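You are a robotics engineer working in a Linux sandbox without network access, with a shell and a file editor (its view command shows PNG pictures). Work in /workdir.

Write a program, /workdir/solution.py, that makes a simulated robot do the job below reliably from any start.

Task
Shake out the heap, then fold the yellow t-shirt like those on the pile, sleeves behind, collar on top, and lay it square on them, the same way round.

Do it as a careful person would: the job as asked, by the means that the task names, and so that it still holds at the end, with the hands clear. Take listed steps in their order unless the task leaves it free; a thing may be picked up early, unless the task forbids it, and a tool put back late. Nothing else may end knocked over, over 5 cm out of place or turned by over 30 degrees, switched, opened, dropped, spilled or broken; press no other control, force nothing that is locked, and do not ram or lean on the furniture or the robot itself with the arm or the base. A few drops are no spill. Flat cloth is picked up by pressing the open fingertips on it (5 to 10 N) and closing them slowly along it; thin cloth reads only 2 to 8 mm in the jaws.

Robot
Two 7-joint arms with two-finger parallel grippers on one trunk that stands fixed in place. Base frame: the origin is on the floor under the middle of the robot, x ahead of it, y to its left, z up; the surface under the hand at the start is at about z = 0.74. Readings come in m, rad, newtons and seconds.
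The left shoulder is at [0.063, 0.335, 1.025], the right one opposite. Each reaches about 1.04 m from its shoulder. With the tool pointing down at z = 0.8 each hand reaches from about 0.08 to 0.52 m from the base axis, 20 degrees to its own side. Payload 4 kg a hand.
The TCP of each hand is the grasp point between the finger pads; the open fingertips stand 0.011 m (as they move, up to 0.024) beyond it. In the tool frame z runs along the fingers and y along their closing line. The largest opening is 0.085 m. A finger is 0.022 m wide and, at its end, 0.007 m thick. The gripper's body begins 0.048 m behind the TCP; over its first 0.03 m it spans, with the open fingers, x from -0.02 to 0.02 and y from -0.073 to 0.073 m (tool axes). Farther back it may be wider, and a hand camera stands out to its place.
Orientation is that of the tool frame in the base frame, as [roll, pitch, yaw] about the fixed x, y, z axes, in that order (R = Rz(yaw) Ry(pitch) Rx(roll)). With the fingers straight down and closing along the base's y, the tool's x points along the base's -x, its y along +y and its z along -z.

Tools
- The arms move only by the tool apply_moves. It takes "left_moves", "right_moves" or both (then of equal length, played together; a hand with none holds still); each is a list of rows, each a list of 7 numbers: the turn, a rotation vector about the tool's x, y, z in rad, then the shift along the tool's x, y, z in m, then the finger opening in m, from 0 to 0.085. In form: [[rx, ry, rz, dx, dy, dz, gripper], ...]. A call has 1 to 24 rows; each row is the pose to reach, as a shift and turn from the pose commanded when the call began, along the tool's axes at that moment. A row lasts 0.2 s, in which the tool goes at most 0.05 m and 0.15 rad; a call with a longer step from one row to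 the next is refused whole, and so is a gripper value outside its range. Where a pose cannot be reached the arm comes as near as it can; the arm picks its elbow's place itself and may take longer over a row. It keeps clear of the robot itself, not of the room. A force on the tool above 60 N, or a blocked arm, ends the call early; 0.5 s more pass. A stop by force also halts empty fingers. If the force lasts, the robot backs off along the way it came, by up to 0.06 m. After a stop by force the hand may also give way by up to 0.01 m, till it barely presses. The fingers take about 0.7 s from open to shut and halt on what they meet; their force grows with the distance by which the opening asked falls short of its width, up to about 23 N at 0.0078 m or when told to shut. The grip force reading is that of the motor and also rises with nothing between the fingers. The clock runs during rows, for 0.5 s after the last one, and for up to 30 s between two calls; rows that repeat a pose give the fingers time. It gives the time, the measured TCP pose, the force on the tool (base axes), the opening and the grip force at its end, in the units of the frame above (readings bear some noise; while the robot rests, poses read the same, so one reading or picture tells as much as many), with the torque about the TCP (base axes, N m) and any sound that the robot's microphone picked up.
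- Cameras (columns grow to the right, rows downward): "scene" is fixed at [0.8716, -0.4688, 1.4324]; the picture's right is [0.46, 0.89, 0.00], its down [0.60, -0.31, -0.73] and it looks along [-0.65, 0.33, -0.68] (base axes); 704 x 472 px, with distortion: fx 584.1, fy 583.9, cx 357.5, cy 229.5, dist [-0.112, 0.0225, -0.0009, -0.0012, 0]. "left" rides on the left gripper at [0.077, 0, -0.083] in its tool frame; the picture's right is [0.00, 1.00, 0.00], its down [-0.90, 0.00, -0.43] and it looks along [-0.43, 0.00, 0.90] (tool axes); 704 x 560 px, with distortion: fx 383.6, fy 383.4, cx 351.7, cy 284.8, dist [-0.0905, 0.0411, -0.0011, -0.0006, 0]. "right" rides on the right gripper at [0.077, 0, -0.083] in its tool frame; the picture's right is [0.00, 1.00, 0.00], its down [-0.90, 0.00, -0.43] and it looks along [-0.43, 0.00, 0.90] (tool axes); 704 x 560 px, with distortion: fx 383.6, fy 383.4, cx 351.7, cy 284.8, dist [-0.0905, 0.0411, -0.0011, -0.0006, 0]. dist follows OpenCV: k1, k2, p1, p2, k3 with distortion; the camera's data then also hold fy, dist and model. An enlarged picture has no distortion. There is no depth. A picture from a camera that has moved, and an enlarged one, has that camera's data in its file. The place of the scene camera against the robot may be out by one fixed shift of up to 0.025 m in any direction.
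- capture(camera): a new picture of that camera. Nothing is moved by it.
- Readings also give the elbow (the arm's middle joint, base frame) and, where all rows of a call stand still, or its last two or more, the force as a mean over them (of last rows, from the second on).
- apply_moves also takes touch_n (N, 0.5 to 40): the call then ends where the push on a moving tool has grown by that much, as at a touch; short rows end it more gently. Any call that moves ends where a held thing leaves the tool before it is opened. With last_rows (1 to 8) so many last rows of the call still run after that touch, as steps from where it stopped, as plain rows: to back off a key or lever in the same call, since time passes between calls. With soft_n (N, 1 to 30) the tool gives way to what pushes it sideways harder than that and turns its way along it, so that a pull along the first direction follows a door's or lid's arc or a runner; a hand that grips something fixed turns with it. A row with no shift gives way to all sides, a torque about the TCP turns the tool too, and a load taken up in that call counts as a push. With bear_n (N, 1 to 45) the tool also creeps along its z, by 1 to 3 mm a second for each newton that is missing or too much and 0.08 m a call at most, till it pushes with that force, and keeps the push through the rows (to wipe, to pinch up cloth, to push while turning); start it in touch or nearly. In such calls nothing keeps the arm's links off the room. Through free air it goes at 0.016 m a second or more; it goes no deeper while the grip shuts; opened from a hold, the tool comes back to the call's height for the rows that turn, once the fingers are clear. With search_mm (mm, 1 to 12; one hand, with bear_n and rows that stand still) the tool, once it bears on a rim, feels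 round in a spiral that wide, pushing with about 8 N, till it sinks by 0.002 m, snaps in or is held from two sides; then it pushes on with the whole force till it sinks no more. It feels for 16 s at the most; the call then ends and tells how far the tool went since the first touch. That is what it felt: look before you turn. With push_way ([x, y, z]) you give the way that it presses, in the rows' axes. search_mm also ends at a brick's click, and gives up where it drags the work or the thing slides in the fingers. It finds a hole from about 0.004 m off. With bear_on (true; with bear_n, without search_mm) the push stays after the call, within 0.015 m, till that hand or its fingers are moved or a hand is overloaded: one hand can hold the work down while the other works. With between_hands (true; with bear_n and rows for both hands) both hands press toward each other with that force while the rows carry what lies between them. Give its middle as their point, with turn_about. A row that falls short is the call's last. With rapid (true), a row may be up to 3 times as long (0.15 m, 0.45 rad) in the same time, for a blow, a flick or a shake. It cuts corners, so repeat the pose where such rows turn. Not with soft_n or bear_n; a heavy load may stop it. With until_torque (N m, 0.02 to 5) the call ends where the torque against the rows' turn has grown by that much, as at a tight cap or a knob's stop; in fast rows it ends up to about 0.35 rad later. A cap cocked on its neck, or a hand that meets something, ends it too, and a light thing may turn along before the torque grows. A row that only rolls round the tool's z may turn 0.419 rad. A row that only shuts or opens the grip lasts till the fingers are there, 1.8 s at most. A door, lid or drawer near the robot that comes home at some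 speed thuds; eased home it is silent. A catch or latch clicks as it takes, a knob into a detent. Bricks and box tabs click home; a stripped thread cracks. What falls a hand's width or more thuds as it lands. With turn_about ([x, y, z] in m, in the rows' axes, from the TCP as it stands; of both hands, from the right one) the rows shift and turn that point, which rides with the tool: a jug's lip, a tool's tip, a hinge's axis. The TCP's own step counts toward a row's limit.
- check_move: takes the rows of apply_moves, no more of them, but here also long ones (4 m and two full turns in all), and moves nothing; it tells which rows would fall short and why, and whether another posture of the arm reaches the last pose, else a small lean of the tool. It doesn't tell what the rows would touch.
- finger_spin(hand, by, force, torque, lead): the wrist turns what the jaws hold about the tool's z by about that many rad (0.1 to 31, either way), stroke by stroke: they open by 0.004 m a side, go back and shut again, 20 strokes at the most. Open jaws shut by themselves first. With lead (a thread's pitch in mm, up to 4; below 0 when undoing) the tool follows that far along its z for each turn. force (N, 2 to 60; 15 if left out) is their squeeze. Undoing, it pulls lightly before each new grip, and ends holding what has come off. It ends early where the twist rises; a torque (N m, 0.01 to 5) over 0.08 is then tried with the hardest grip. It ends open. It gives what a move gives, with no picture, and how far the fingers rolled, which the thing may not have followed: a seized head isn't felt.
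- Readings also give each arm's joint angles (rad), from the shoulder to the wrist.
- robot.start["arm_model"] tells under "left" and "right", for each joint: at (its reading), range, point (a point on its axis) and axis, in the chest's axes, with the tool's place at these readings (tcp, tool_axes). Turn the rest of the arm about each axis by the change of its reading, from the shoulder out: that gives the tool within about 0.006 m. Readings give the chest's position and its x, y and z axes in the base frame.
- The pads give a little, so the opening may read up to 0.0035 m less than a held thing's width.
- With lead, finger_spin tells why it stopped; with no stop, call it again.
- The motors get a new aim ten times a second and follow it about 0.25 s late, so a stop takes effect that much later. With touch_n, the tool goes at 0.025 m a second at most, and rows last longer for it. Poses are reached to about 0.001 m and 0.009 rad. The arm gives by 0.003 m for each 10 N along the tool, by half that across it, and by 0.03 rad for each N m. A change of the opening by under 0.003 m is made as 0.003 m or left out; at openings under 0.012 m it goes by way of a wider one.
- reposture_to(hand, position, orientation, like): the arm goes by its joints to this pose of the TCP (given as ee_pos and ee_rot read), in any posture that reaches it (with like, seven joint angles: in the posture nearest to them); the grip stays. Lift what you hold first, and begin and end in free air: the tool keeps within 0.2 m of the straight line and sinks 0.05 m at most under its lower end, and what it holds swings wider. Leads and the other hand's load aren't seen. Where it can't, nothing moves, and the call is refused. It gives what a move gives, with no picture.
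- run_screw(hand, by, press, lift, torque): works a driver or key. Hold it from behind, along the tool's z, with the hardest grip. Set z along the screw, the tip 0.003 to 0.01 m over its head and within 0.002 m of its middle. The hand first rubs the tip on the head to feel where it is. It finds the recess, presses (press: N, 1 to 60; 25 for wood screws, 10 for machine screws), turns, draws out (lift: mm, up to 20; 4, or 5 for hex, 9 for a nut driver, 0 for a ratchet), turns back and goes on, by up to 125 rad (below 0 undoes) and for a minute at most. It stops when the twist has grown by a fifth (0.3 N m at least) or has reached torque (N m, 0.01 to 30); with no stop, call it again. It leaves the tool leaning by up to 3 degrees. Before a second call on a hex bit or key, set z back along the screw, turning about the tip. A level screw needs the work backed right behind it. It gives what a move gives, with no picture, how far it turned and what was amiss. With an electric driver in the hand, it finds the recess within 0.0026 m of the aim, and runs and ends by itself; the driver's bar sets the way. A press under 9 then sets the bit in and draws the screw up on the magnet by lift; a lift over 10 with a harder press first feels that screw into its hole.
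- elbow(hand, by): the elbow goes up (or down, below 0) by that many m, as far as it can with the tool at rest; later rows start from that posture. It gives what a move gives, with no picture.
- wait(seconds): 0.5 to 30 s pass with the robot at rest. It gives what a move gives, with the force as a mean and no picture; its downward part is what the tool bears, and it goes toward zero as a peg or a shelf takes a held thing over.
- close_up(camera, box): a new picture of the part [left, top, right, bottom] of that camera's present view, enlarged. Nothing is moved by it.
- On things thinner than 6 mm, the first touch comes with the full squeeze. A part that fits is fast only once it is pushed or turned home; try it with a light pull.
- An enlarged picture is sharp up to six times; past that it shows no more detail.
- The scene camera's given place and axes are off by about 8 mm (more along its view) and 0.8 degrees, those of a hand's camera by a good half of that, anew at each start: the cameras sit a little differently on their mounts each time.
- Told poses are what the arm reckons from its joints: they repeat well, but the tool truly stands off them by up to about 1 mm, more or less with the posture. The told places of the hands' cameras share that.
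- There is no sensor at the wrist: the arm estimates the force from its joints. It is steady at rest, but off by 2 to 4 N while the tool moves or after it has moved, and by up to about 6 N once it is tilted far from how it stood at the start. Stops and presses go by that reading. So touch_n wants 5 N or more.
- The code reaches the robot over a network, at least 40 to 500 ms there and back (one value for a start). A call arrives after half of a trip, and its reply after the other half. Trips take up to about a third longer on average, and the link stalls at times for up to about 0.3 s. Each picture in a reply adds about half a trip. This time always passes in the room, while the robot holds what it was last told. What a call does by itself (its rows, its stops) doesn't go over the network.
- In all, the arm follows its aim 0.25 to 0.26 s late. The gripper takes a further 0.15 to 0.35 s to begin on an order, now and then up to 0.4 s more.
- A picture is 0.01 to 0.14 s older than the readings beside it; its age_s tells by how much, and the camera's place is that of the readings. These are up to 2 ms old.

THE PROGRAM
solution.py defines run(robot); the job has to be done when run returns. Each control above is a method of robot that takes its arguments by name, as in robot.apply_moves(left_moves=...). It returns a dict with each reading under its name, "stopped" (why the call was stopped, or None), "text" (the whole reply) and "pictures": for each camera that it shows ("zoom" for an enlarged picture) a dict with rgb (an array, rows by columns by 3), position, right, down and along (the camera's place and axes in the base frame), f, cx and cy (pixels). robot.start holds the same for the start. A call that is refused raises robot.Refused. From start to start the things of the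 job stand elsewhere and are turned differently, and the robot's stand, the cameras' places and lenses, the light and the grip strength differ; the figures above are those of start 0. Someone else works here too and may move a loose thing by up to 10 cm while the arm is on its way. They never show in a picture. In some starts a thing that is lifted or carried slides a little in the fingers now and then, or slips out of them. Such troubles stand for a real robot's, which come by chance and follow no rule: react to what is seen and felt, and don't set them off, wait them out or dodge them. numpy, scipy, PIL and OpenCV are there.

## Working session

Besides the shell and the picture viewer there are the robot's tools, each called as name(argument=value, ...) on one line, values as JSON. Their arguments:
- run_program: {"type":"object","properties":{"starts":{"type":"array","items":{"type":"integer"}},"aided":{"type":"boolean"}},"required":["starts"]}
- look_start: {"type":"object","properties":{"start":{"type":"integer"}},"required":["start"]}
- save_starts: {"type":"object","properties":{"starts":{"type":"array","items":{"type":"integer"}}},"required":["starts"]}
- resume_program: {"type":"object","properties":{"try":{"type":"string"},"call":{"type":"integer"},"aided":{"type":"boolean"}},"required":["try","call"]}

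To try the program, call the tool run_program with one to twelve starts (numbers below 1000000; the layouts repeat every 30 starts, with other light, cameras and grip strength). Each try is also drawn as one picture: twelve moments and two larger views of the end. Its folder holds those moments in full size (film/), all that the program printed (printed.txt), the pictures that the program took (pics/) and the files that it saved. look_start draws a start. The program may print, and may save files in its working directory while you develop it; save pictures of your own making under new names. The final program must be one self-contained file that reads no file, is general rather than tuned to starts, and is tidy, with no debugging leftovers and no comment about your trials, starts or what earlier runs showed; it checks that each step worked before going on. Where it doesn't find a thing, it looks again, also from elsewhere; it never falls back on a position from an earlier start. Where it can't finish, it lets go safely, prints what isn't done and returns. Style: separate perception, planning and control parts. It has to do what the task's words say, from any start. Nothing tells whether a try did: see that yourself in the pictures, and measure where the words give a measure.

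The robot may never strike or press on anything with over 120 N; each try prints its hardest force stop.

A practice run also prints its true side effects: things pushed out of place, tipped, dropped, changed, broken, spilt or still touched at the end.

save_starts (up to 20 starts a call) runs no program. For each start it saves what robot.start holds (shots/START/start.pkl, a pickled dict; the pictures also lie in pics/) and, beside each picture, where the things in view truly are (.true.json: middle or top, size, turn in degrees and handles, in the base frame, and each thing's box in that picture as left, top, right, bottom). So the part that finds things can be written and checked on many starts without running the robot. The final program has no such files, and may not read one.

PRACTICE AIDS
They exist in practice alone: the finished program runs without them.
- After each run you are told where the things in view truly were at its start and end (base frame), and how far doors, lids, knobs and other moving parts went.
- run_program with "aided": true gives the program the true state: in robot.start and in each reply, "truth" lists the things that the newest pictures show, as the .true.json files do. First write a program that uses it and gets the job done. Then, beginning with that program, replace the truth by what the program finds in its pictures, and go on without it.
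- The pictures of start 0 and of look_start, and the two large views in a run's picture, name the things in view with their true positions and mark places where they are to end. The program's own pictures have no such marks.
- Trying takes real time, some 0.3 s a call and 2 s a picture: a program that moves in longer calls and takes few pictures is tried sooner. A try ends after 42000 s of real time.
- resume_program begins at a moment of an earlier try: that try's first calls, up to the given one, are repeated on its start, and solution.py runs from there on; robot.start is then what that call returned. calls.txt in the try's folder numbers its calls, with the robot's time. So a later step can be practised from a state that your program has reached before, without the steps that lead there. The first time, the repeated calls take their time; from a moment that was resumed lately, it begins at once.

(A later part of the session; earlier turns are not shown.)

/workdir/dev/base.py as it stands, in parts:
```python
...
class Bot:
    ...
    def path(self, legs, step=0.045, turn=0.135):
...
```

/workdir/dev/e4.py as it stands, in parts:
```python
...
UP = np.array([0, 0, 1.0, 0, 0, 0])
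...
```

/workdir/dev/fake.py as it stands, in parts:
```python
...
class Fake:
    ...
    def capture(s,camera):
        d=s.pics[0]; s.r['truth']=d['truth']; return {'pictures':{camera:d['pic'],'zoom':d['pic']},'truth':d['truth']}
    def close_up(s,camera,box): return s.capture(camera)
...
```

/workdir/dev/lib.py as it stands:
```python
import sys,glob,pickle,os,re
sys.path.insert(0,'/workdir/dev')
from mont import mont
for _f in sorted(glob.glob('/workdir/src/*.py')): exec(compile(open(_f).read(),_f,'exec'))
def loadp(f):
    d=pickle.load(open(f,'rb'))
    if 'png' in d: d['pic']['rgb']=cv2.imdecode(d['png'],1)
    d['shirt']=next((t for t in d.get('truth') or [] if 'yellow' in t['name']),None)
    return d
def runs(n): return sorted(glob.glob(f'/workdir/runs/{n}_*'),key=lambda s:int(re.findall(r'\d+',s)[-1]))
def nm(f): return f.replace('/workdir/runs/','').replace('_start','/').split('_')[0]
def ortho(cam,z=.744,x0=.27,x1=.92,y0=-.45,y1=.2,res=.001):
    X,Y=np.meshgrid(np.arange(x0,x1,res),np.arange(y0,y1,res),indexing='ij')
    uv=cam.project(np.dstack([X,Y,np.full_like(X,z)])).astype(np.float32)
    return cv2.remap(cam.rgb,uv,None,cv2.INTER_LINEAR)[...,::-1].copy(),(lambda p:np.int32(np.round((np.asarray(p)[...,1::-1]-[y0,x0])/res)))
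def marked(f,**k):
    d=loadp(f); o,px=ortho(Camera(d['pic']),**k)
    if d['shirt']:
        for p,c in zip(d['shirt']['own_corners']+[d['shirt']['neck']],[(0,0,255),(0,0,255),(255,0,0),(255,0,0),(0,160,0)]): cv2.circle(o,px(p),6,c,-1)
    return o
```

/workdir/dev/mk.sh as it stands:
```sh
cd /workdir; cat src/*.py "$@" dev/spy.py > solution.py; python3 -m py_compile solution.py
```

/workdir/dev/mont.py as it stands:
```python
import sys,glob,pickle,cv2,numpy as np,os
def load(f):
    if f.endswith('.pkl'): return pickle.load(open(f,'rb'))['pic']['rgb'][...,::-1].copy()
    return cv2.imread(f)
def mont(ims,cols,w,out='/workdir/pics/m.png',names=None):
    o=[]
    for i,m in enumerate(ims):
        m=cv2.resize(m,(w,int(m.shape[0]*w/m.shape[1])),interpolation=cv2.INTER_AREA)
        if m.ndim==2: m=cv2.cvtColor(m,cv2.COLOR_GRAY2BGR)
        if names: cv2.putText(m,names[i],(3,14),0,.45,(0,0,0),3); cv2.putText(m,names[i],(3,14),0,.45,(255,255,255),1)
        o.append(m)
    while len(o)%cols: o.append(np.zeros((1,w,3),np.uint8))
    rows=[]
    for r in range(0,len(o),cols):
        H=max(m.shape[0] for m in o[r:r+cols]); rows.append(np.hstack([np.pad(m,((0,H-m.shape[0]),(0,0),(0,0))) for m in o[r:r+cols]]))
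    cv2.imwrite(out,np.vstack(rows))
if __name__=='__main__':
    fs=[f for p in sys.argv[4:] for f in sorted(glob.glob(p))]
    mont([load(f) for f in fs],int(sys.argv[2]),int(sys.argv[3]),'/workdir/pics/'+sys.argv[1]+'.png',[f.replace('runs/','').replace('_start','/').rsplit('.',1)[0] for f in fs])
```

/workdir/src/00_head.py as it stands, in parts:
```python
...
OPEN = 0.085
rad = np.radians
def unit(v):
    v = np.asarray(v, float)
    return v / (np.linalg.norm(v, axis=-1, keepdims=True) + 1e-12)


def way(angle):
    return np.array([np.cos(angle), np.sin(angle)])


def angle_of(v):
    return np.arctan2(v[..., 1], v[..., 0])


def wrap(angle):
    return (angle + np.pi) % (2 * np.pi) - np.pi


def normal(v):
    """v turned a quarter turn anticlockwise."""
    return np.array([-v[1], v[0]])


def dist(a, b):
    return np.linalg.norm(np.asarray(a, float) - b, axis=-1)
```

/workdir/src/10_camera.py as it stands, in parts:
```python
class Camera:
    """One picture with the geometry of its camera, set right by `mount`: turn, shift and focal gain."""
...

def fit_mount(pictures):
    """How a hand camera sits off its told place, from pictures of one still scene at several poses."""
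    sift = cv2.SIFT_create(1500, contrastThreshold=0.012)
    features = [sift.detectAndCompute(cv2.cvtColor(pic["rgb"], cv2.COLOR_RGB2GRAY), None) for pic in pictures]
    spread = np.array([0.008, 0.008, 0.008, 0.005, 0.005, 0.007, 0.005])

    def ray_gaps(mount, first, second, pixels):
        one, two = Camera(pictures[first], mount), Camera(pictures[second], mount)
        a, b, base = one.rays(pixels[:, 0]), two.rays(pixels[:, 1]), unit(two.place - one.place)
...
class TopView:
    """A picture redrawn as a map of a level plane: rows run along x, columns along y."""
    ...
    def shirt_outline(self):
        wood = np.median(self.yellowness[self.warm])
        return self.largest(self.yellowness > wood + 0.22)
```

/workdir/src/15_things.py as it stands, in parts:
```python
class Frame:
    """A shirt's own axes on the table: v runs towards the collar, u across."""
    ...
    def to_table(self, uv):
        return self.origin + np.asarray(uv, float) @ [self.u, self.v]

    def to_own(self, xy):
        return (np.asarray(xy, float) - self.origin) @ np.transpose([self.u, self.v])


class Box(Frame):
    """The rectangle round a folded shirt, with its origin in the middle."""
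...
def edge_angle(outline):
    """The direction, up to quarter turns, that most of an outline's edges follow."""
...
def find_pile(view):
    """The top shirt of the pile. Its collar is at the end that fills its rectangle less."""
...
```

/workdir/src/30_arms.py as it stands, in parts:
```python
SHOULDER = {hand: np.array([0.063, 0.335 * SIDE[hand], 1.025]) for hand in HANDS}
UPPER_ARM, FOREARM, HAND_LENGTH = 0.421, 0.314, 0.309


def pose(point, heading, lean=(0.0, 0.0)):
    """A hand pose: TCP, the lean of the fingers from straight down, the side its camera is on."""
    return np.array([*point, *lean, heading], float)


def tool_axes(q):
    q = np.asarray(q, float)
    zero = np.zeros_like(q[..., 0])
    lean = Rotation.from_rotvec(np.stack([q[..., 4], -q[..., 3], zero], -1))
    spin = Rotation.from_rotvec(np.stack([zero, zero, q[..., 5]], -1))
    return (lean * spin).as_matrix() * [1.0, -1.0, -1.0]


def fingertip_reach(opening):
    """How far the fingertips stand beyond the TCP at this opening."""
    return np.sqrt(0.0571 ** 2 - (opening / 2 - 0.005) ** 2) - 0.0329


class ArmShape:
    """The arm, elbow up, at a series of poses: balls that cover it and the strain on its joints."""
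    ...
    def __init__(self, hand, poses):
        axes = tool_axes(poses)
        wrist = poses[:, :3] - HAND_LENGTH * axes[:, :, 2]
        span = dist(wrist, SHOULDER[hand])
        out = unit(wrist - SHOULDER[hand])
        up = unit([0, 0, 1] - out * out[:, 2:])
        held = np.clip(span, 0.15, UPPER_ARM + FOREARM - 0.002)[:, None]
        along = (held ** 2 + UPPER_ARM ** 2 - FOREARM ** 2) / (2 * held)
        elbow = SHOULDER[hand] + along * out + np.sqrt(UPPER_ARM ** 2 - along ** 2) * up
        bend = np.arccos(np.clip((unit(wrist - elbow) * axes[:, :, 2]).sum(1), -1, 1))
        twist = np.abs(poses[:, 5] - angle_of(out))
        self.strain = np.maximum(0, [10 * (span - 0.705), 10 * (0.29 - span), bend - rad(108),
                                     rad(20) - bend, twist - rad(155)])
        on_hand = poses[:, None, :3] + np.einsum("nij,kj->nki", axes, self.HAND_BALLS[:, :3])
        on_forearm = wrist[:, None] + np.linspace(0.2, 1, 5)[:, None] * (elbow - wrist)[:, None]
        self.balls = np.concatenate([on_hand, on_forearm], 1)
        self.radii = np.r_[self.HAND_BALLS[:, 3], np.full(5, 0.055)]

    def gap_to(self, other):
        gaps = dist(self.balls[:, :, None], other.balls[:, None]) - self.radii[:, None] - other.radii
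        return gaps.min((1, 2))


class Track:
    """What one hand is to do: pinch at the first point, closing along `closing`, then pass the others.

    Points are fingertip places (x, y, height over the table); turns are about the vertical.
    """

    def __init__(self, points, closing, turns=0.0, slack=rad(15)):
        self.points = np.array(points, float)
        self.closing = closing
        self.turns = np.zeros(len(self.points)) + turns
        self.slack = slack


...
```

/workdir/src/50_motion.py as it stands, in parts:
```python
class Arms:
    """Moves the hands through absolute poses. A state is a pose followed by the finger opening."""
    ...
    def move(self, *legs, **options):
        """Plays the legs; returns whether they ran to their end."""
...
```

View /workdir/pics/m.png

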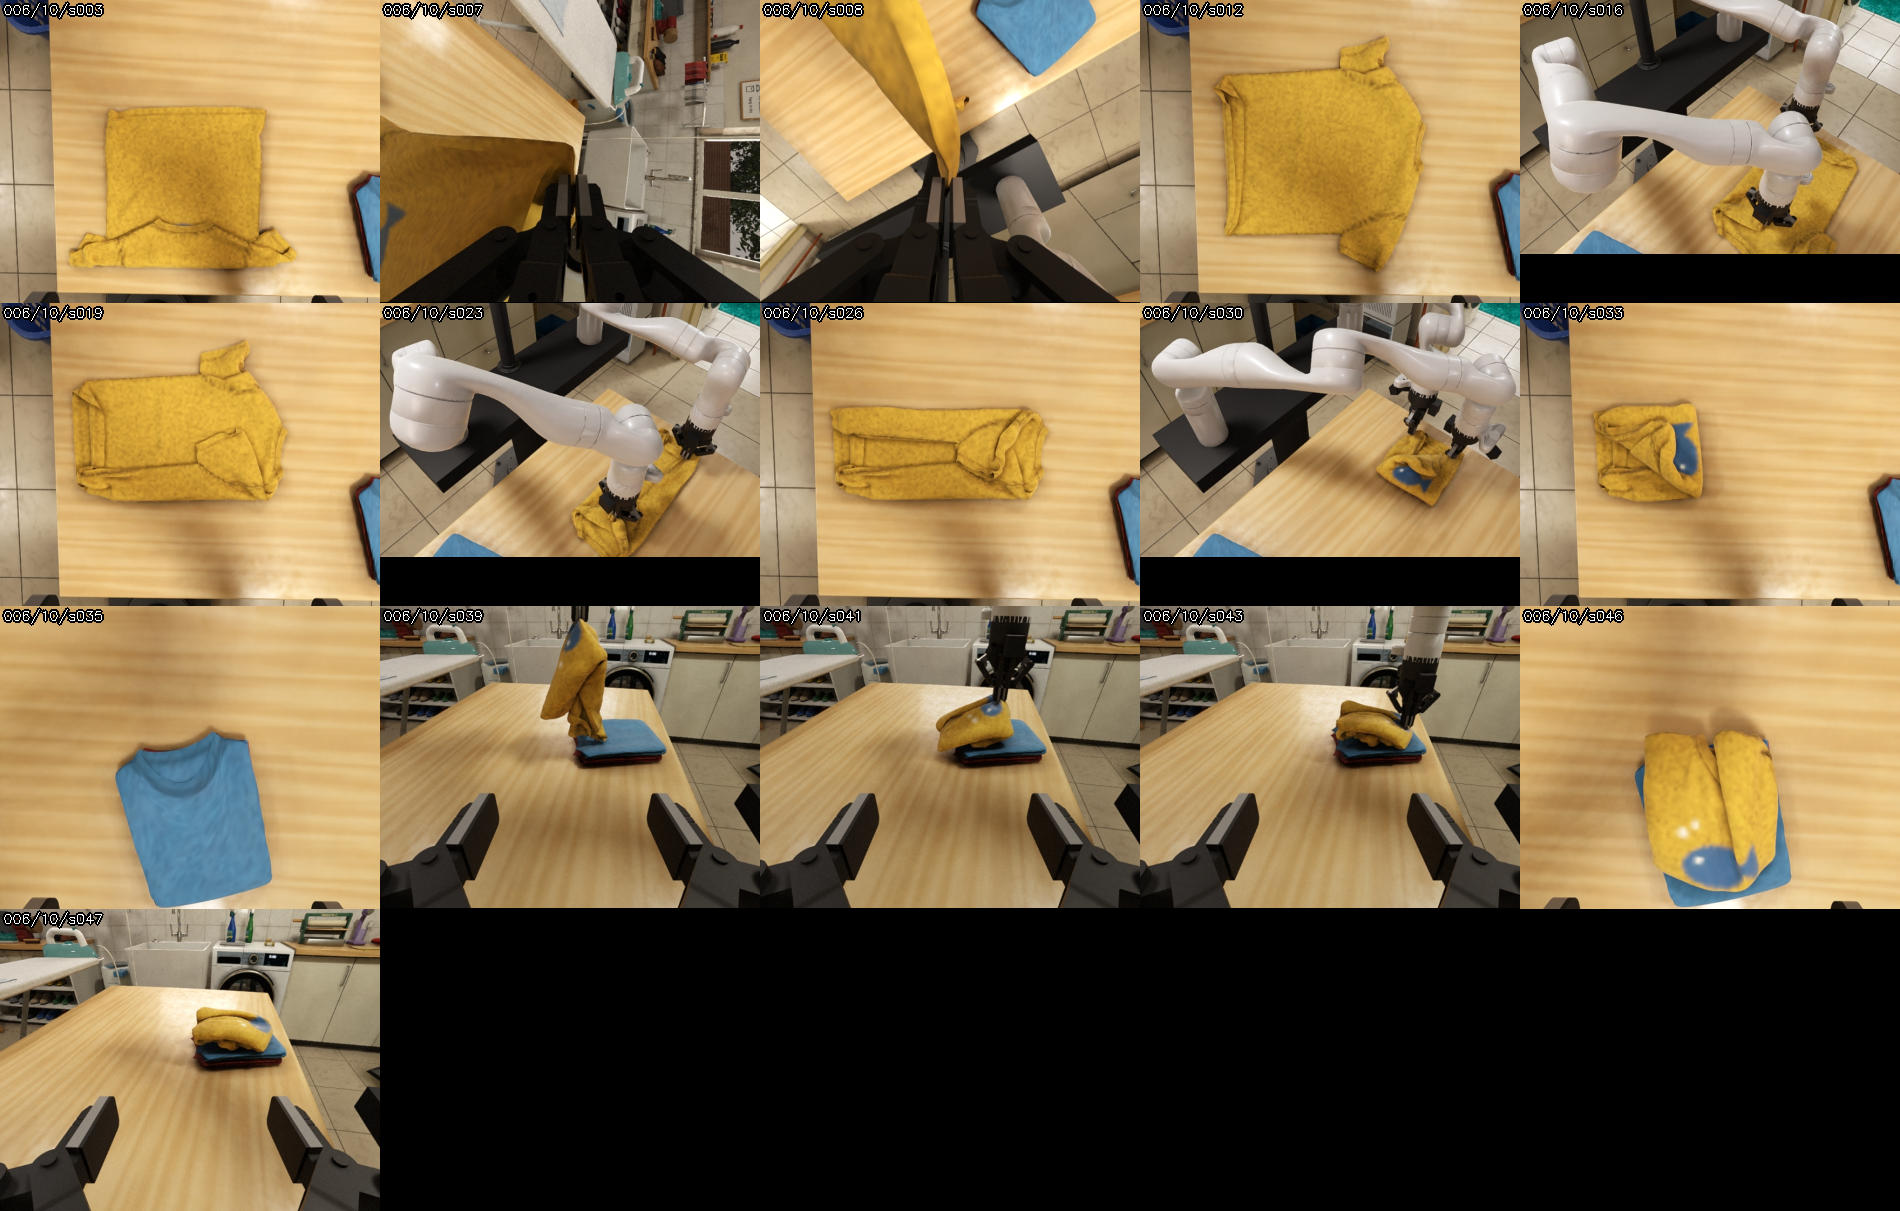

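View /workdir/start0/pics/000_scene.png

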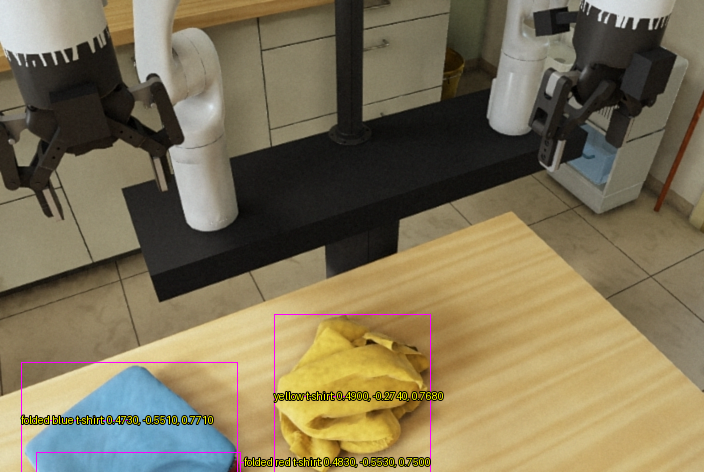

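```bash
cd /workdir && ls shots/0 shots/0/pics && cat > /tmp/r.py <<'E'
import sys; sys.path.insert(0,'/workdir/dev')
from lib import *
import json
P=[]
for s in range(20):
    t=None
    for f in glob.glob(f'shots/{s}/pics/*.true.json'):
        d=json.load(open(f)); d=d if isinstance(d,list) else d.get('things',d)
        for x in d:
            if 'blue' in x['name']: t=x
    if s==0: print(t)
    if t is None: print(s,'none'); continue
    c=[v for k,v in t.items() if k in('middle','top','position')][0]; yaw=[v for k,v in t.items() if 'turn' in k or 'yaw' in k][0]
    yaw=yaw if np.isscalar(yaw) else yaw[-1]
    F=Frame(c[:2],wrap(rad(yaw+90))); P.append([*c[:2],F.angle])
    D=lambda u,v,z: dist([*F.to_table([u,v]),z],SHOULDER['left'])
    print(s,np.round(c[:2],3),round(np.degrees(F.angle)),'c start %.3f end %.3f | b2 end %.3f'%(D(-.075,.10,.99),D(-.075,-.09,.80),D(-.07,.085,.80)))
np.save('dev/piles.npy',P)
E
python3 /tmp/r.py
```

```text
shots/0:
pics
start.pkl

shots/0/pics:
000_left.json
000_left.png
000_left.true.json
000_right.json
000_right.png
000_right.true.json
000_scene.json
000_scene.png
000_scene.true.json
{'name': 'folded blue t-shirt', 'centre': [0.473, -0.551, 0.771], 'size': [0.189, 0.229, 0.021], 'yaw': -68.0, 'tilt': 0, 'foot_top_z': [0.761, 0.782]}Traceback (most recent call last):
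  File "/tmp/r.py", line 13, in <module>
    c=[v for k,v in t.items() if k in('middle','top','position')][0]; yaw=[v for k,v in t.items() if 'turn' in k or 'yaw' in k][0]
      ~~~~~~~~~~~~~~~~~~~~~~~~~~~~~~~~~~~~~~~~~~~~~~~~~~~~~~~~~~~^^^
IndexError: list index out of range
```

```bash
cd /workdir && sed -i "s/('middle','top','position')/('centre',)/" /tmp/r.py && python3 /tmp/r.py; cat shots/0/pics/000_scene.true.json | tr -d ' \n' | cut -c1-1500
```

```text
{'name': 'folded blue t-shirt', 'centre': [0.473, -0.551, 0.771], 'size': [0.189, 0.229, 0.021], 'yaw': -68.0, 'tilt': 0, 'foot_top_z': [0.761, 0.782]}
0 [ 0.473 -0.551] 22 c start 0.913 end 0.929 | b2 end 0.942
1 [ 0.503 -0.609] 2 c start 1.019 end 0.965 | b2 end 1.040
2 [ 0.528 -0.525] -6 c start 0.981 end 0.894 | b2 end 1.000
3 [ 0.503 -0.588] -11 c start 1.030 end 0.937 | b2 end 1.047
4 [ 0.505 -0.546] -14 c start 1.002 end 0.899 | b2 end 1.019
5 [ 0.498 -0.59 ] 10 c start 0.984 end 0.956 | b2 end 1.007
6 [ 0.461 -0.559] 14 c start 0.929 end 0.920 | b2 end 0.956
7 [ 0.498 -0.611] 28 c start 0.966 end 1.002 | b2 end 0.996
8 [ 0.534 -0.605] -9 c start 1.057 end 0.965 | b2 end 1.074
9 [ 0.533 -0.588] -23 c start 1.072 end 0.946 | b2 end 1.085
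10 [ 0.453 -0.568] 14 c start 0.933 end 0.926 | b2 end 0.960
11 [ 0.473 -0.607] 20 c start 0.965 end 0.977 | b2 end 0.993
12 [ 0.502 -0.545] -9 c start 0.989 end 0.899 | b2 end 1.007
13 [ 0.536 -0.548] -5 c start 1.002 end 0.918 | b2 end 1.021
14 [ 0.479 -0.601] 14 c start 0.975 end 0.965 | b2 end 1.000
15 [ 0.488 -0.551] 2 c start 0.962 end 0.908 | b2 end 0.985
16 [ 0.475 -0.53 ] 4 c start 0.933 end 0.886 | b2 end 0.957
17 [ 0.488 -0.612] -23 c start 1.068 end 0.948 | b2 end 1.082
18 [ 0.501 -0.574] 7 c start 0.978 end 0.939 | b2 end 1.001
19 [ 0.545 -0.567] -12 c start 1.038 end 0.935 | b2 end 1.054
{"time_s":0.0,"things":[{"name":"yellowt-shirt","centre":[0.49,-0.274,0.768],"corners":[[0.509,-0.164,0.751],[0.375,-0.223,0.747],[0.482,-0.374,0.777],[0.578,-0.355,0.752]],"top_z":0.813,"own_corners":[[0.552,-0.294,0.742],[0.526,-0.206,0.742],[0.497,-0.178,0.741],[0.532,-0.358,0.741]],"lies_open":0.2,"neck":[0.391,-0.25,0.742],"box":[274,314,430,473]},{"name":"foldedbluet-shirt","centre":[0.473,-0.551,0.771],"size":[0.189,0.229,0.021],"yaw":-68.0,"tilt":0,"foot_top_z":[0.761,0.782],"box":[21,362,237,482]},{"name":"foldedredt-shirt","centre":[0.483,-0.553,0.75],"size":[0.189,0.229,0.021],"yaw":-70.0,"tilt":0,"foot_top_z":[0.738,0.762],"box":[36,452,240,482]}]}
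```

```bash
cd /workdir && python3 - <<'E'
s=open('src/30_arms.py').read()
s=s[:s.index('class Track:')]
s=s.replace("10 * (span - 0.705)","10 * (span - 0.715)").replace("rad(20) - bend","rad(15) - bend")
s+='''class Grip:
    """A pinch that takes up `tab` of the cloth at a point of its edge, closing along the angle `inward`.

    With a `tilt` the fingers point into the cloth, so that the outer one scoops along the table.
    """

    MARGIN = 0.008

    def __init__(self, edge, inward, tab=0.024, tilt=rad(6), slack=rad(15), height=-0.001):
        self.edge, self.inward, self.tab = np.asarray(edge, float), inward, tab
        self.tilt, self.slack, self.height = tilt, slack, height
        self.gap = tab + self.MARGIN
        self.held = self.edge + tab * way(inward)


class Track:
    """A grip and where it then goes: fingertip places (x, y, height), turns about the vertical, tilts."""

    def __init__(self, grip, points, turns=0.0, tilts=0.0):
        self.grip = grip
        self.points = np.vstack([[*grip.held, grip.height], points])
        self.turns = np.r_[0, np.zeros(len(points)) + turns]
        self.tilts = np.r_[grip.tilt, np.zeros(len(points)) + tilts]


class Plan:
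    """Poses that follow the hands' tracks with as little extra lean and turn as reach and clearance allow."""

    def __init__(self, tracks, table_z):
        self.tracks, self.table_z = tracks, table_z
        self.count = len(next(iter(tracks.values())).points)
        fits = [(least_squares(self.residuals, np.zeros(len(tracks) * self.count * 3), args=(headings,),
                               max_nfev=25, ftol=1e-3), headings)
                for headings in itertools.product(*map(self.headings, tracks))]
        fit, headings = min(fits, key=lambda item: item[0].cost)
        self.poses = self.build(fit.x, headings)
        self.cost, self.fault = fit.cost, self.faults(self.poses).max()

    def headings(self, hand):
        """The two headings, half a turn apart, with which a hand can make its pinch."""
        track = self.tracks[hand]
        outward = angle_of(track.points[:, :2] - SHOULDER[hand][:2]) - track.turns
        middle = (outward.min() + outward.max()) / 2
        return [middle + wrap(track.grip.inward + s * np.pi / 2 - middle) for s in (1, -1)]

    def build(self, extras, headings):
        poses = {}
        for (hand, track), heading, extra in zip(self.tracks.items(), headings, extras.reshape(-1, self.count, 3)):
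            turns = track.turns + extra[:, 2]
            inward = way(track.grip.inward + turns)
            leans = (track.tilts + extra[:, 0]) * inward + extra[:, 1] * normal(inward)
            q = np.column_stack([track.points + [0, 0, self.table_z], leans.T, heading + turns])
            q[:, :3] -= fingertip_reach(0) * tool_axes(q)[:, :, 2]
            poses[hand] = q
        return poses

    @staticmethod
    def faults(poses):
        shapes = [ArmShape(hand, np.vstack([q, (q[1:] + q[:-1]) / 2, q[[0, -1]] + 0.06 * UP]))
                  for hand, q in poses.items()]
        found = [shape.strain.ravel() for shape in shapes]
        if len(shapes) == 2:
            found.append(10 * np.maximum(0, 0.04 - shapes[0].gap_to(shapes[1])))
        return np.concatenate(found)

    def residuals(self, extras, headings):
        terms = [12 * self.faults(self.build(extras, headings))]
        for track, extra in zip(self.tracks.values(), extras.reshape(-1, self.count, 3)):
            terms += [extra[0] * [1.2 if extra[0, 0] > 0 else 5.0, 1.5, 0.3 / track.grip.slack],
                      extra[-1] * [0.5, 0.6, 0.8], 0.25 * extra.ravel(), 0.6 * np.diff(extra, axis=0).ravel()]
        return np.concatenate(terms)
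'''
s=s.replace('UPPER_ARM, FOREARM, HAND_LENGTH = 0.421, 0.314, 0.309\n','UPPER_ARM, FOREARM, HAND_LENGTH = 0.421, 0.314, 0.309\nUP = np.array([0, 0, 1.0, 0, 0, 0])\n')
open('src/30_arms.py','w').write(s)
E
cat > dev/e5.py <<'E'


PARK = {"left": pose([0.40, 0.32, 1.02], rad(-40)), "right": pose([0.45, -0.13, 1.30], 0, (rad(19), 0))}


def either(a, b):
    return [{"left": a, "right": b}, {"left": b, "right": a}]


def fold_tracks(grips, line_point, over, land, rise=0.85, tilt=rad(-30)):
    arc = np.linspace(0, np.pi, 7)[1:]
    tr = []
    for g in grips:
        r = (line_point - g.held) @ over
        tr.append(Track(g, [[*(g.held + over * r * (1 - np.cos(a))), rise * r * np.sin(a) + land * a / np.pi] for a in arc], 0, tilt * (arc / np.pi) ** 2))
    return either(*tr)


def lay_tracks(grips, body, flip, width, end, toward, hang, base=0.0, land=0.008, lead=0.03, tilt=rad(30)):
    m = (grips[0].held + grips[1].held) / 2
    turn = wrap(toward - angle_of(body) - (0 if flip else np.pi))
    start = end - (hang + lead) * way(toward)
    tr = []
    for g in grips:
        p = g.held
        o = way(angle_of(p - m) + turn) * width / 2
        half = way(angle_of(p - m) + turn / 2) * width / 2
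        tr.append(Track(g, [[*(p + 0.03 * body), 0.1], [*((m + start) / 2 + half), hang * 0.95], [*(start + o), hang + 0.05], [*(start + 0.2 * (end - start) + o), hang * 0.65], [*(start + 0.6 * (end - start) + o), hang * 0.22], [*(end + o), land]],
                        np.array([0, .5, 1, 1, 1, 1]) * turn, np.array([0, 0, 0, .3, .7, 1]) * (-tilt if flip else tilt)))
    return either(*tr)


def carry_tracks(B, pile, end, top=0.042, tab=0.035, skew=rad(45), tilt=rad(20)):
    """end=-1: by the fold end, +1: by the collar end."""
    turn = wrap(pile.angle - B.angle)
    own = B.to_own(B.outline)
    tr = []
    for s in (1, -1):
        out = np.array([s * np.sin(skew), end * np.cos(skew)])
        k = own @ out
        c = own[k > k.max() - 0.004].mean(0)
        c += out * (k.max() - c @ out)
        g = Grip(B.to_table(c), angle_of(B.to_table(-out) - B.origin), tab, tilt)
        h = B.to_own(g.held)
        L = B.length / 2 + abs(h[1])
        back = np.array([0, -end])
        tr.append(Track(g, [[*B.to_table(h + 0.15 * L * back), 0.5 * L], [*B.to_table(h + 0.6 * L * back), L + 0.02],
                            [*Frame((B.origin + pile.origin) / 2, B.angle + turn / 2).to_table(h + 0.6 * L * back), L + top + 0.04],
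                            [*pile.to_table(h + L * back), L + top + 0.03], [*pile.to_table(h + 0.9 * L * back), L + top - 0.01],
                            [*pile.to_table(h + 0.45 * L * back), 0.6 * L + top], [*pile.to_table(h + 0.12 * L * back), 0.28 * L + top], [*pile.to_table(h), top + 0.015]],
                        np.array([0, 0, .5, 1, 1, 1, 1, 1]) * turn, rad(25)))
    return either(*tr)


class Exp:
    def __init__(self, robot):
        self.robot, self.arms = robot, Arms(robot)
        self.z = 0.74
        self.mount = np.zeros(7)

    def calibrate(self):
        pics = []
        for q in (pose([0.48, -0.30, 1.05], rad(-140)), pose([0.50, -0.42, 1.12], rad(-60), (0.1, 0)), pose([0.45, -0.3, 1.2], 0, (rad(19), 0)), pose([0.52, -0.20, 1.03], rad(100))):
            self.arms.move({"right": q, "left": PARK["left"], "grip": OPEN}, {"rows": 3}, rapid=True)
            pics.append(self.robot.capture(camera="right")["pictures"]["right"])
        self.mount = fit_mount(pics)

    def look(self, z=0.004):
        self.arms.move({**PARK, "grip": OPEN}, {"rows": 2}, rapid=True)
        self.cam = Camera(self.robot.close_up(camera="right", box=[130, 10, 574, 363])["pictures"]["zoom"], self.mount)
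        self.view = TopView(self.cam, self.z + z)
        return self.view.shirt_outline()

    def look_at(self, xy, z):
        self.arms.move({"right": pose([xy[0] - 0.10, xy[1], 1.10], 0, (rad(19), 0)), "left": PARK["left"], "grip": OPEN}, {"rows": 2}, rapid=True)
        return TopView(Camera(self.robot.close_up(camera="right", box=[130, 10, 574, 363])["pictures"]["zoom"], self.mount), z)

    def at(self, q, xy, opening, height):
        ax = tool_axes(q)
        z = self.z + height + 0.011 * abs(ax[2, 0]) + (opening / 2 + 0.007) * abs(ax[2, 1])
        return np.r_[np.r_[xy, z] - fingertip_reach(opening) * ax[:, 2], q[3:]]

    def pinch(self, P, bias=0.5):
        a = self.arms
        gap = max(t.grip.gap / np.sqrt(1 - tool_axes(P.poses[h][0])[2, 1] ** 2) for h, t in P.tracks.items())

        def at(s, z=0.0):
            out = {}
            for h, t in P.tracks.items():
                q, g = P.poses[h][0], t.grip
                y = tool_axes(q)[:2, 1]
                y = y * np.sign(y @ way(g.inward))
                out[h] = self.at(q, g.held - y * gap / 2 * (1 - bias * (1 - s)), gap * s, g.height + z)
            return out
        a.move({**at(1, 0.10), "grip": gap}, rapid=True)
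        a.move(at(1, 0.02), {**at(1), "rows": 2}, *[{**at(min(s + 0.15, 0.9)), "grip": gap * s} for s in (0.8, 0.6, 0.4, 0)], {**at(0.1), "rows": 2})

    def release(self, P, onward):
        a = self.arms
        w = 0.028
        up = {h: a.state[h][:6] + UP * (w / 2 - 0.003) * abs(tool_axes(a.state[h])[2, 1]) for h in P.poses}
        out = lambda d, z: {h: q + np.r_[-d * tool_axes(q)[:, 2] + np.r_[0.4 * d * onward, z], 0, 0, 0] for h, q in up.items()}
        a.move({**up, "grip": w}, {"rows": 2}, {**out(0.03, 0), "rows": 2}, out(0.05, 0.035))

    def best(self, options):
        P = min((Plan(T, self.z) for T in options), key=lambda p: p.cost)
        LOG("plan", P.cost, P.fault, *[np.degrees(q[[0, -1], 3:]).round() for q in P.poses.values()])
        return P

    def go(self, P, idx, step=0.04, **k):
        self.arms.move(*[{**{h: q[i] for h, q in P.poses.items()}, "step": step} for i in idx], **k)

    def lay(self, grips, body, flip, width, end, toward, hang):
        P = self.best(lay_tracks(grips, body, flip, width, end, toward, hang))
        self.pinch(P)
        self.go(P, [1, 2, 3, 3, 3], 0.055, rapid=True)
        self.go(P, [4, 5, 6])
        self.release(P, way(toward))

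    def fold(self, grips, line_point, over, land):
        P = self.best(fold_tracks(grips, line_point, over, land))
        self.pinch(P)
        self.go(P, range(1, 7), 0.035)
        self.release(P, over)

    def carry(self, B, pile, end):
        P = self.best(carry_tracks(B, pile, end))
        self.pinch(P)
        self.robot.capture(camera="right")
        self.go(P, [1, 2, 3, 4, 4, 4])
        for c in ("left", "right", "scene"):
            self.robot.capture(camera=c)
        self.go(P, [5, 6, 7, 8], 0.03)
        self.release(P, end * pile.v)


def body_frame(o, F):
    for _ in range(2):
        u, v = F.to_own(o).T
        lines = [np.polyfit(v[k], u[k], 1) for k in ((s * u > 0.08) & (v > 0.04) & (v < 0.2) for s in (1, -1))]
        a, b = (lines[0] + lines[1]) / 2
        hem = np.median(v[(np.abs(u) < 0.1) & (v < 0.1)])
        F = Frame(F.to_table([a * hem + b, hem]), F.angle - np.arctan(a))
    return F


def side_fold(e, o, F, s, half=0.092):
    own = F.to_own(o)
    u, v = s * own[:, 0], own[:, 1]
    edge = np.median(u[(u > 0.1) & (v > 0.015) & (v < 0.06)])
    tipv = own[(u > u.max() - 0.022)][:, 1].mean()
    a = angle_of(-s * F.u)
    e.fold([Grip(F.to_table([s * edge, 0.02]), a), Grip(F.to_table([s * (u.max() - 0.006), tipv]), a)], F.to_table([s * half, 0]), -s * F.u, 0.014)


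def cross_fold(e, o, F, length=0.217):
    u, v = F.to_own(o).T
    top = v.max()
    k = (v > top - 0.08) & (v < top - 0.03)
    g = [Grip(F.to_table([uu, v[np.abs(u - uu) < 0.008].max()]), F.angle + np.pi, 0.028, rad(12)) for uu in (u[k].max() - 0.02, u[k].min() + 0.02)]
    e.fold(g, F.to_table([0, top - length]), -F.v, 0.025)


def hem_grips(o, body):
    F = Frame(o.mean(0), angle_of(body))
    own = F.to_own(o)
    own = own[own[:, 1] < -0.03]
    c = [F.to_table(own[(s * own[:, 0] - own[:, 1]).argmax()]) for s in (1, -1)]
    along = unit(c[1] - c[0])
    body = normal(along) * np.sign(normal(along) @ body)
    return [Grip(p + 0.014 * s * along, angle_of(body), 0.022) for p, s in zip(c, (1, -1))], body


def bundle(e, near, angle):
    o = e.look_at(near, 0.752).shirt_outline()
    a = edge_angle(o)
    B = Box(o, a + np.pi / 2 * np.round(wrap(angle - a) / (np.pi / 2)))
    LOG("bundle", B.origin, np.degrees(B.angle), B.width, B.length)
    return B
E
cat > dev/t.py <<'E'


def run(robot):
    robot.start = robot.wait(seconds=0.5)
    e = Exp(robot)
    e.calibrate()
    o = e.look()
    g, body = hem_grips(o, np.array([-1.0, 0]))
    e.lay(g, body, True, dist(g[0].held, g[1].held), np.array([0.565, 0.075]), rad(88), 0.39)
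    o = e.look()
    F = body_frame(o, Frame([0.565, 0.10], rad(268)))
    for s in (1, -1):
        side_fold(e, o, F, s)
        o = e.look()
    cross_fold(e, o, F)
    B = bundle(e, F.to_table([0, 0.11]), F.angle + np.pi)
    pile = find_pile(e.look_at([0.48, -0.56], 0.778))
    e.carry(B, pile, -1)
    e.look_at(pile.origin, 0.79)
    e.arms.move({"left": pose([0.5, -0.2, 0.9], rad(-80), rad(80) * way(rad(-80)))}, rapid=True)
    robot.capture(camera="left")
E
cat > /tmp/p.py <<'E'
import sys,time; sys.path.insert(0,'/workdir/dev')
from lib import *
LOG=print
exec(open('dev/e5.py').read())
np.set_printoptions(linewidth=200,suppress=True,precision=3)
class E(Exp):
    def __init__(s): s.z=.74
    def pinch(s,P): pass
    def go(s,*a,**k): pass
    def release(s,*a): pass
    def best(s,o):
        t=time.time(); P=min((Plan(T,.74) for T in o),key=lambda p:p.cost); print(round(time.time()-t,1),round(P.cost,3),round(P.fault,3),*[np.degrees(q[[0,len(q)//2,-1],3:]).round().tolist() for q in P.poses.values()]); return P
e=E()
ol=lambda n:TopView(Camera(loadp(glob.glob(f'runs/006_start10/s{n:03d}*')[0])['pic']),.744).shirt_outline()
g,body=hem_grips(ol(3),np.array([-1.,0])); e.lay(g,body,True,.29,np.array([.565,.075]),rad(88),.39)
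F=body_frame(ol(12),Frame([.565,.1],rad(268))); side_fold(e,ol(12),F,1); side_fold(e,ol(19),F,-1); cross_fold(e,ol(26),F)
R=np.array([[u,v] for u in np.linspace(-.092,.092,30) for v in (0,.22)]+[[u,v] for v in np.linspace(0,.22,30) for u in (-.092,.092)])
B=Box(F.to_table(R),F.angle+np.pi)
for k in (10,1,7,9):
    p=np.load('dev/piles.npy')[k]
    for end in (-1,1): e.best(carry_tracks(B,Frame(p[:2],p[2]),end))
E
python3 /tmp/p.py
```

```text
5.9 0.199 0.002 [[-6.0, 2.0, 90.0], [41.0, -45.0, -1.0], [7.0, -38.0, -1.0]] [[-6.0, 0.0, 90.0], [2.0, -1.0, -1.0], [6.0, -33.0, 0.0]]
5.4 0.02 0.002 [[6.0, 0.0, 92.0], [-7.0, -0.0, 92.0], [-30.0, -1.0, 92.0]] [[5.0, -6.0, -90.0], [-6.0, -2.0, -89.0], [-24.0, -0.0, -89.0]]
6.6 0.277 0.005 [[-3.0, -9.0, 96.0], [7.0, 0.0, 92.0], [30.0, 1.0, 92.0]] [[2.0, 14.0, 77.0], [8.0, -1.0, 91.0], [29.0, -4.0, 90.0]]
5.9 0.357 0.004 [[25.0, 3.0, -197.0], [6.0, -14.0, -178.0], [12.0, -30.0, -172.0]] [[-1.0, 15.0, 2.0], [-2.0, 3.0, 2.0], [12.0, -13.0, 6.0]]
8.7 0.154 0.001 [[21.0, 7.0, -48.0], [37.0, -37.0, -121.0], [26.0, -31.0, -123.0]] [[-13.0, 18.0, -134.0], [25.0, 20.0, -201.0], [16.0, 15.0, -214.0]]
8.2 0.612 0.004 [[24.0, -26.0, -137.0], [-12.0, -51.0, -210.0], [3.0, -51.0, -204.0]] [[15.0, -19.0, -13.0], [-23.0, 3.0, -115.0], [-21.0, 12.0, -121.0]]
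7.9 0.231 0.003 [[21.0, 9.0, -48.0], [52.0, -57.0, -134.0], [31.0, -38.0, -135.0]] [[-11.0, 18.0, 44.0], [21.0, 15.0, -45.0], [17.0, 18.0, -43.0]]
8.3 1.121 0.008 [[22.0, -25.0, 48.0], [5.0, -51.0, -32.0], [29.0, -69.0, -31.0]] [[12.0, -16.0, -21.0], [-2.0, -7.0, -112.0], [-9.0, 9.0, -133.0]]
8.3 0.243 0.001 [[23.0, 10.0, -49.0], [41.0, -42.0, -116.0], [29.0, -48.0, -117.0]] [[-12.0, 18.0, -135.0], [19.0, 37.0, -201.0], [9.0, 28.0, -198.0]]
8.9 0.858 0.012 [[21.0, -25.0, 48.0], [13.0, -59.0, -9.0], [17.0, -50.0, -8.0]] [[11.0, -15.0, -19.0], [-19.0, 2.0, -106.0], [-15.0, 2.0, -106.0]]
8.3 21.43 0.369 [[21.0, 9.0, -48.0], [51.0, -78.0, -160.0], [13.0, -39.0, -159.0]] [[-11.0, 18.0, 44.0], [26.0, 5.0, -70.0], [24.0, 9.0, -68.0]]
8.7 28.278 0.415 [[20.0, -24.0, -137.0], [15.0, -41.0, -214.0], [45.0, -70.0, -198.0]] [[12.0, -16.0, -11.0], [-27.0, 6.0, -156.0], [13.0, 37.0, -166.0]]
```

```bash
cd /workdir && sh dev/mk.sh dev/e5.py dev/t.py
```

```text
(no output)
```

resume_program(try="005_start10", call=46, aided=true)

```text
start 10: the program ran to its end; ended at 338 s after 52 calls; force stops 0; side effects: none; picture: runs/008_start10/film.png
truly, at the start (base frame, m): yellow t-shirt middle [0.477, -0.287, 0.767], its own corners (two of the hem, then the upper outer ends) [[0.48, -0.297, 0.741], [0.493, -0.24, 0.741], [0.503, -0.201, 0.742], [0.455, -0.376, 0.741]], the middle of its top edge [0.558, -0.216, 0.743], 24% lying open; folded blue t-shirt middle [0.453, -0.568, 0.771], turned -76.0 degrees; folded red t-shirt middle [0.464, -0.565, 0.75], turned -78.0 degrees
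truly, at the end (base frame, m): yellow t-shirt middle [0.42, -0.575, 0.772], its own corners (two of the hem, then the upper outer ends) [[0.61, -0.515, 0.75], [0.623, -0.582, 0.754], [0.325, -0.553, 0.795], [0.326, -0.627, 0.77]], the middle of its top edge [0.283, -0.617, 0.697], 47% lying open; folded blue t-shirt middle [0.453, -0.568, 0.771], turned -76.0 degrees; folded red t-shirt middle [0.464, -0.565, 0.75], turned -78.0 degrees
```

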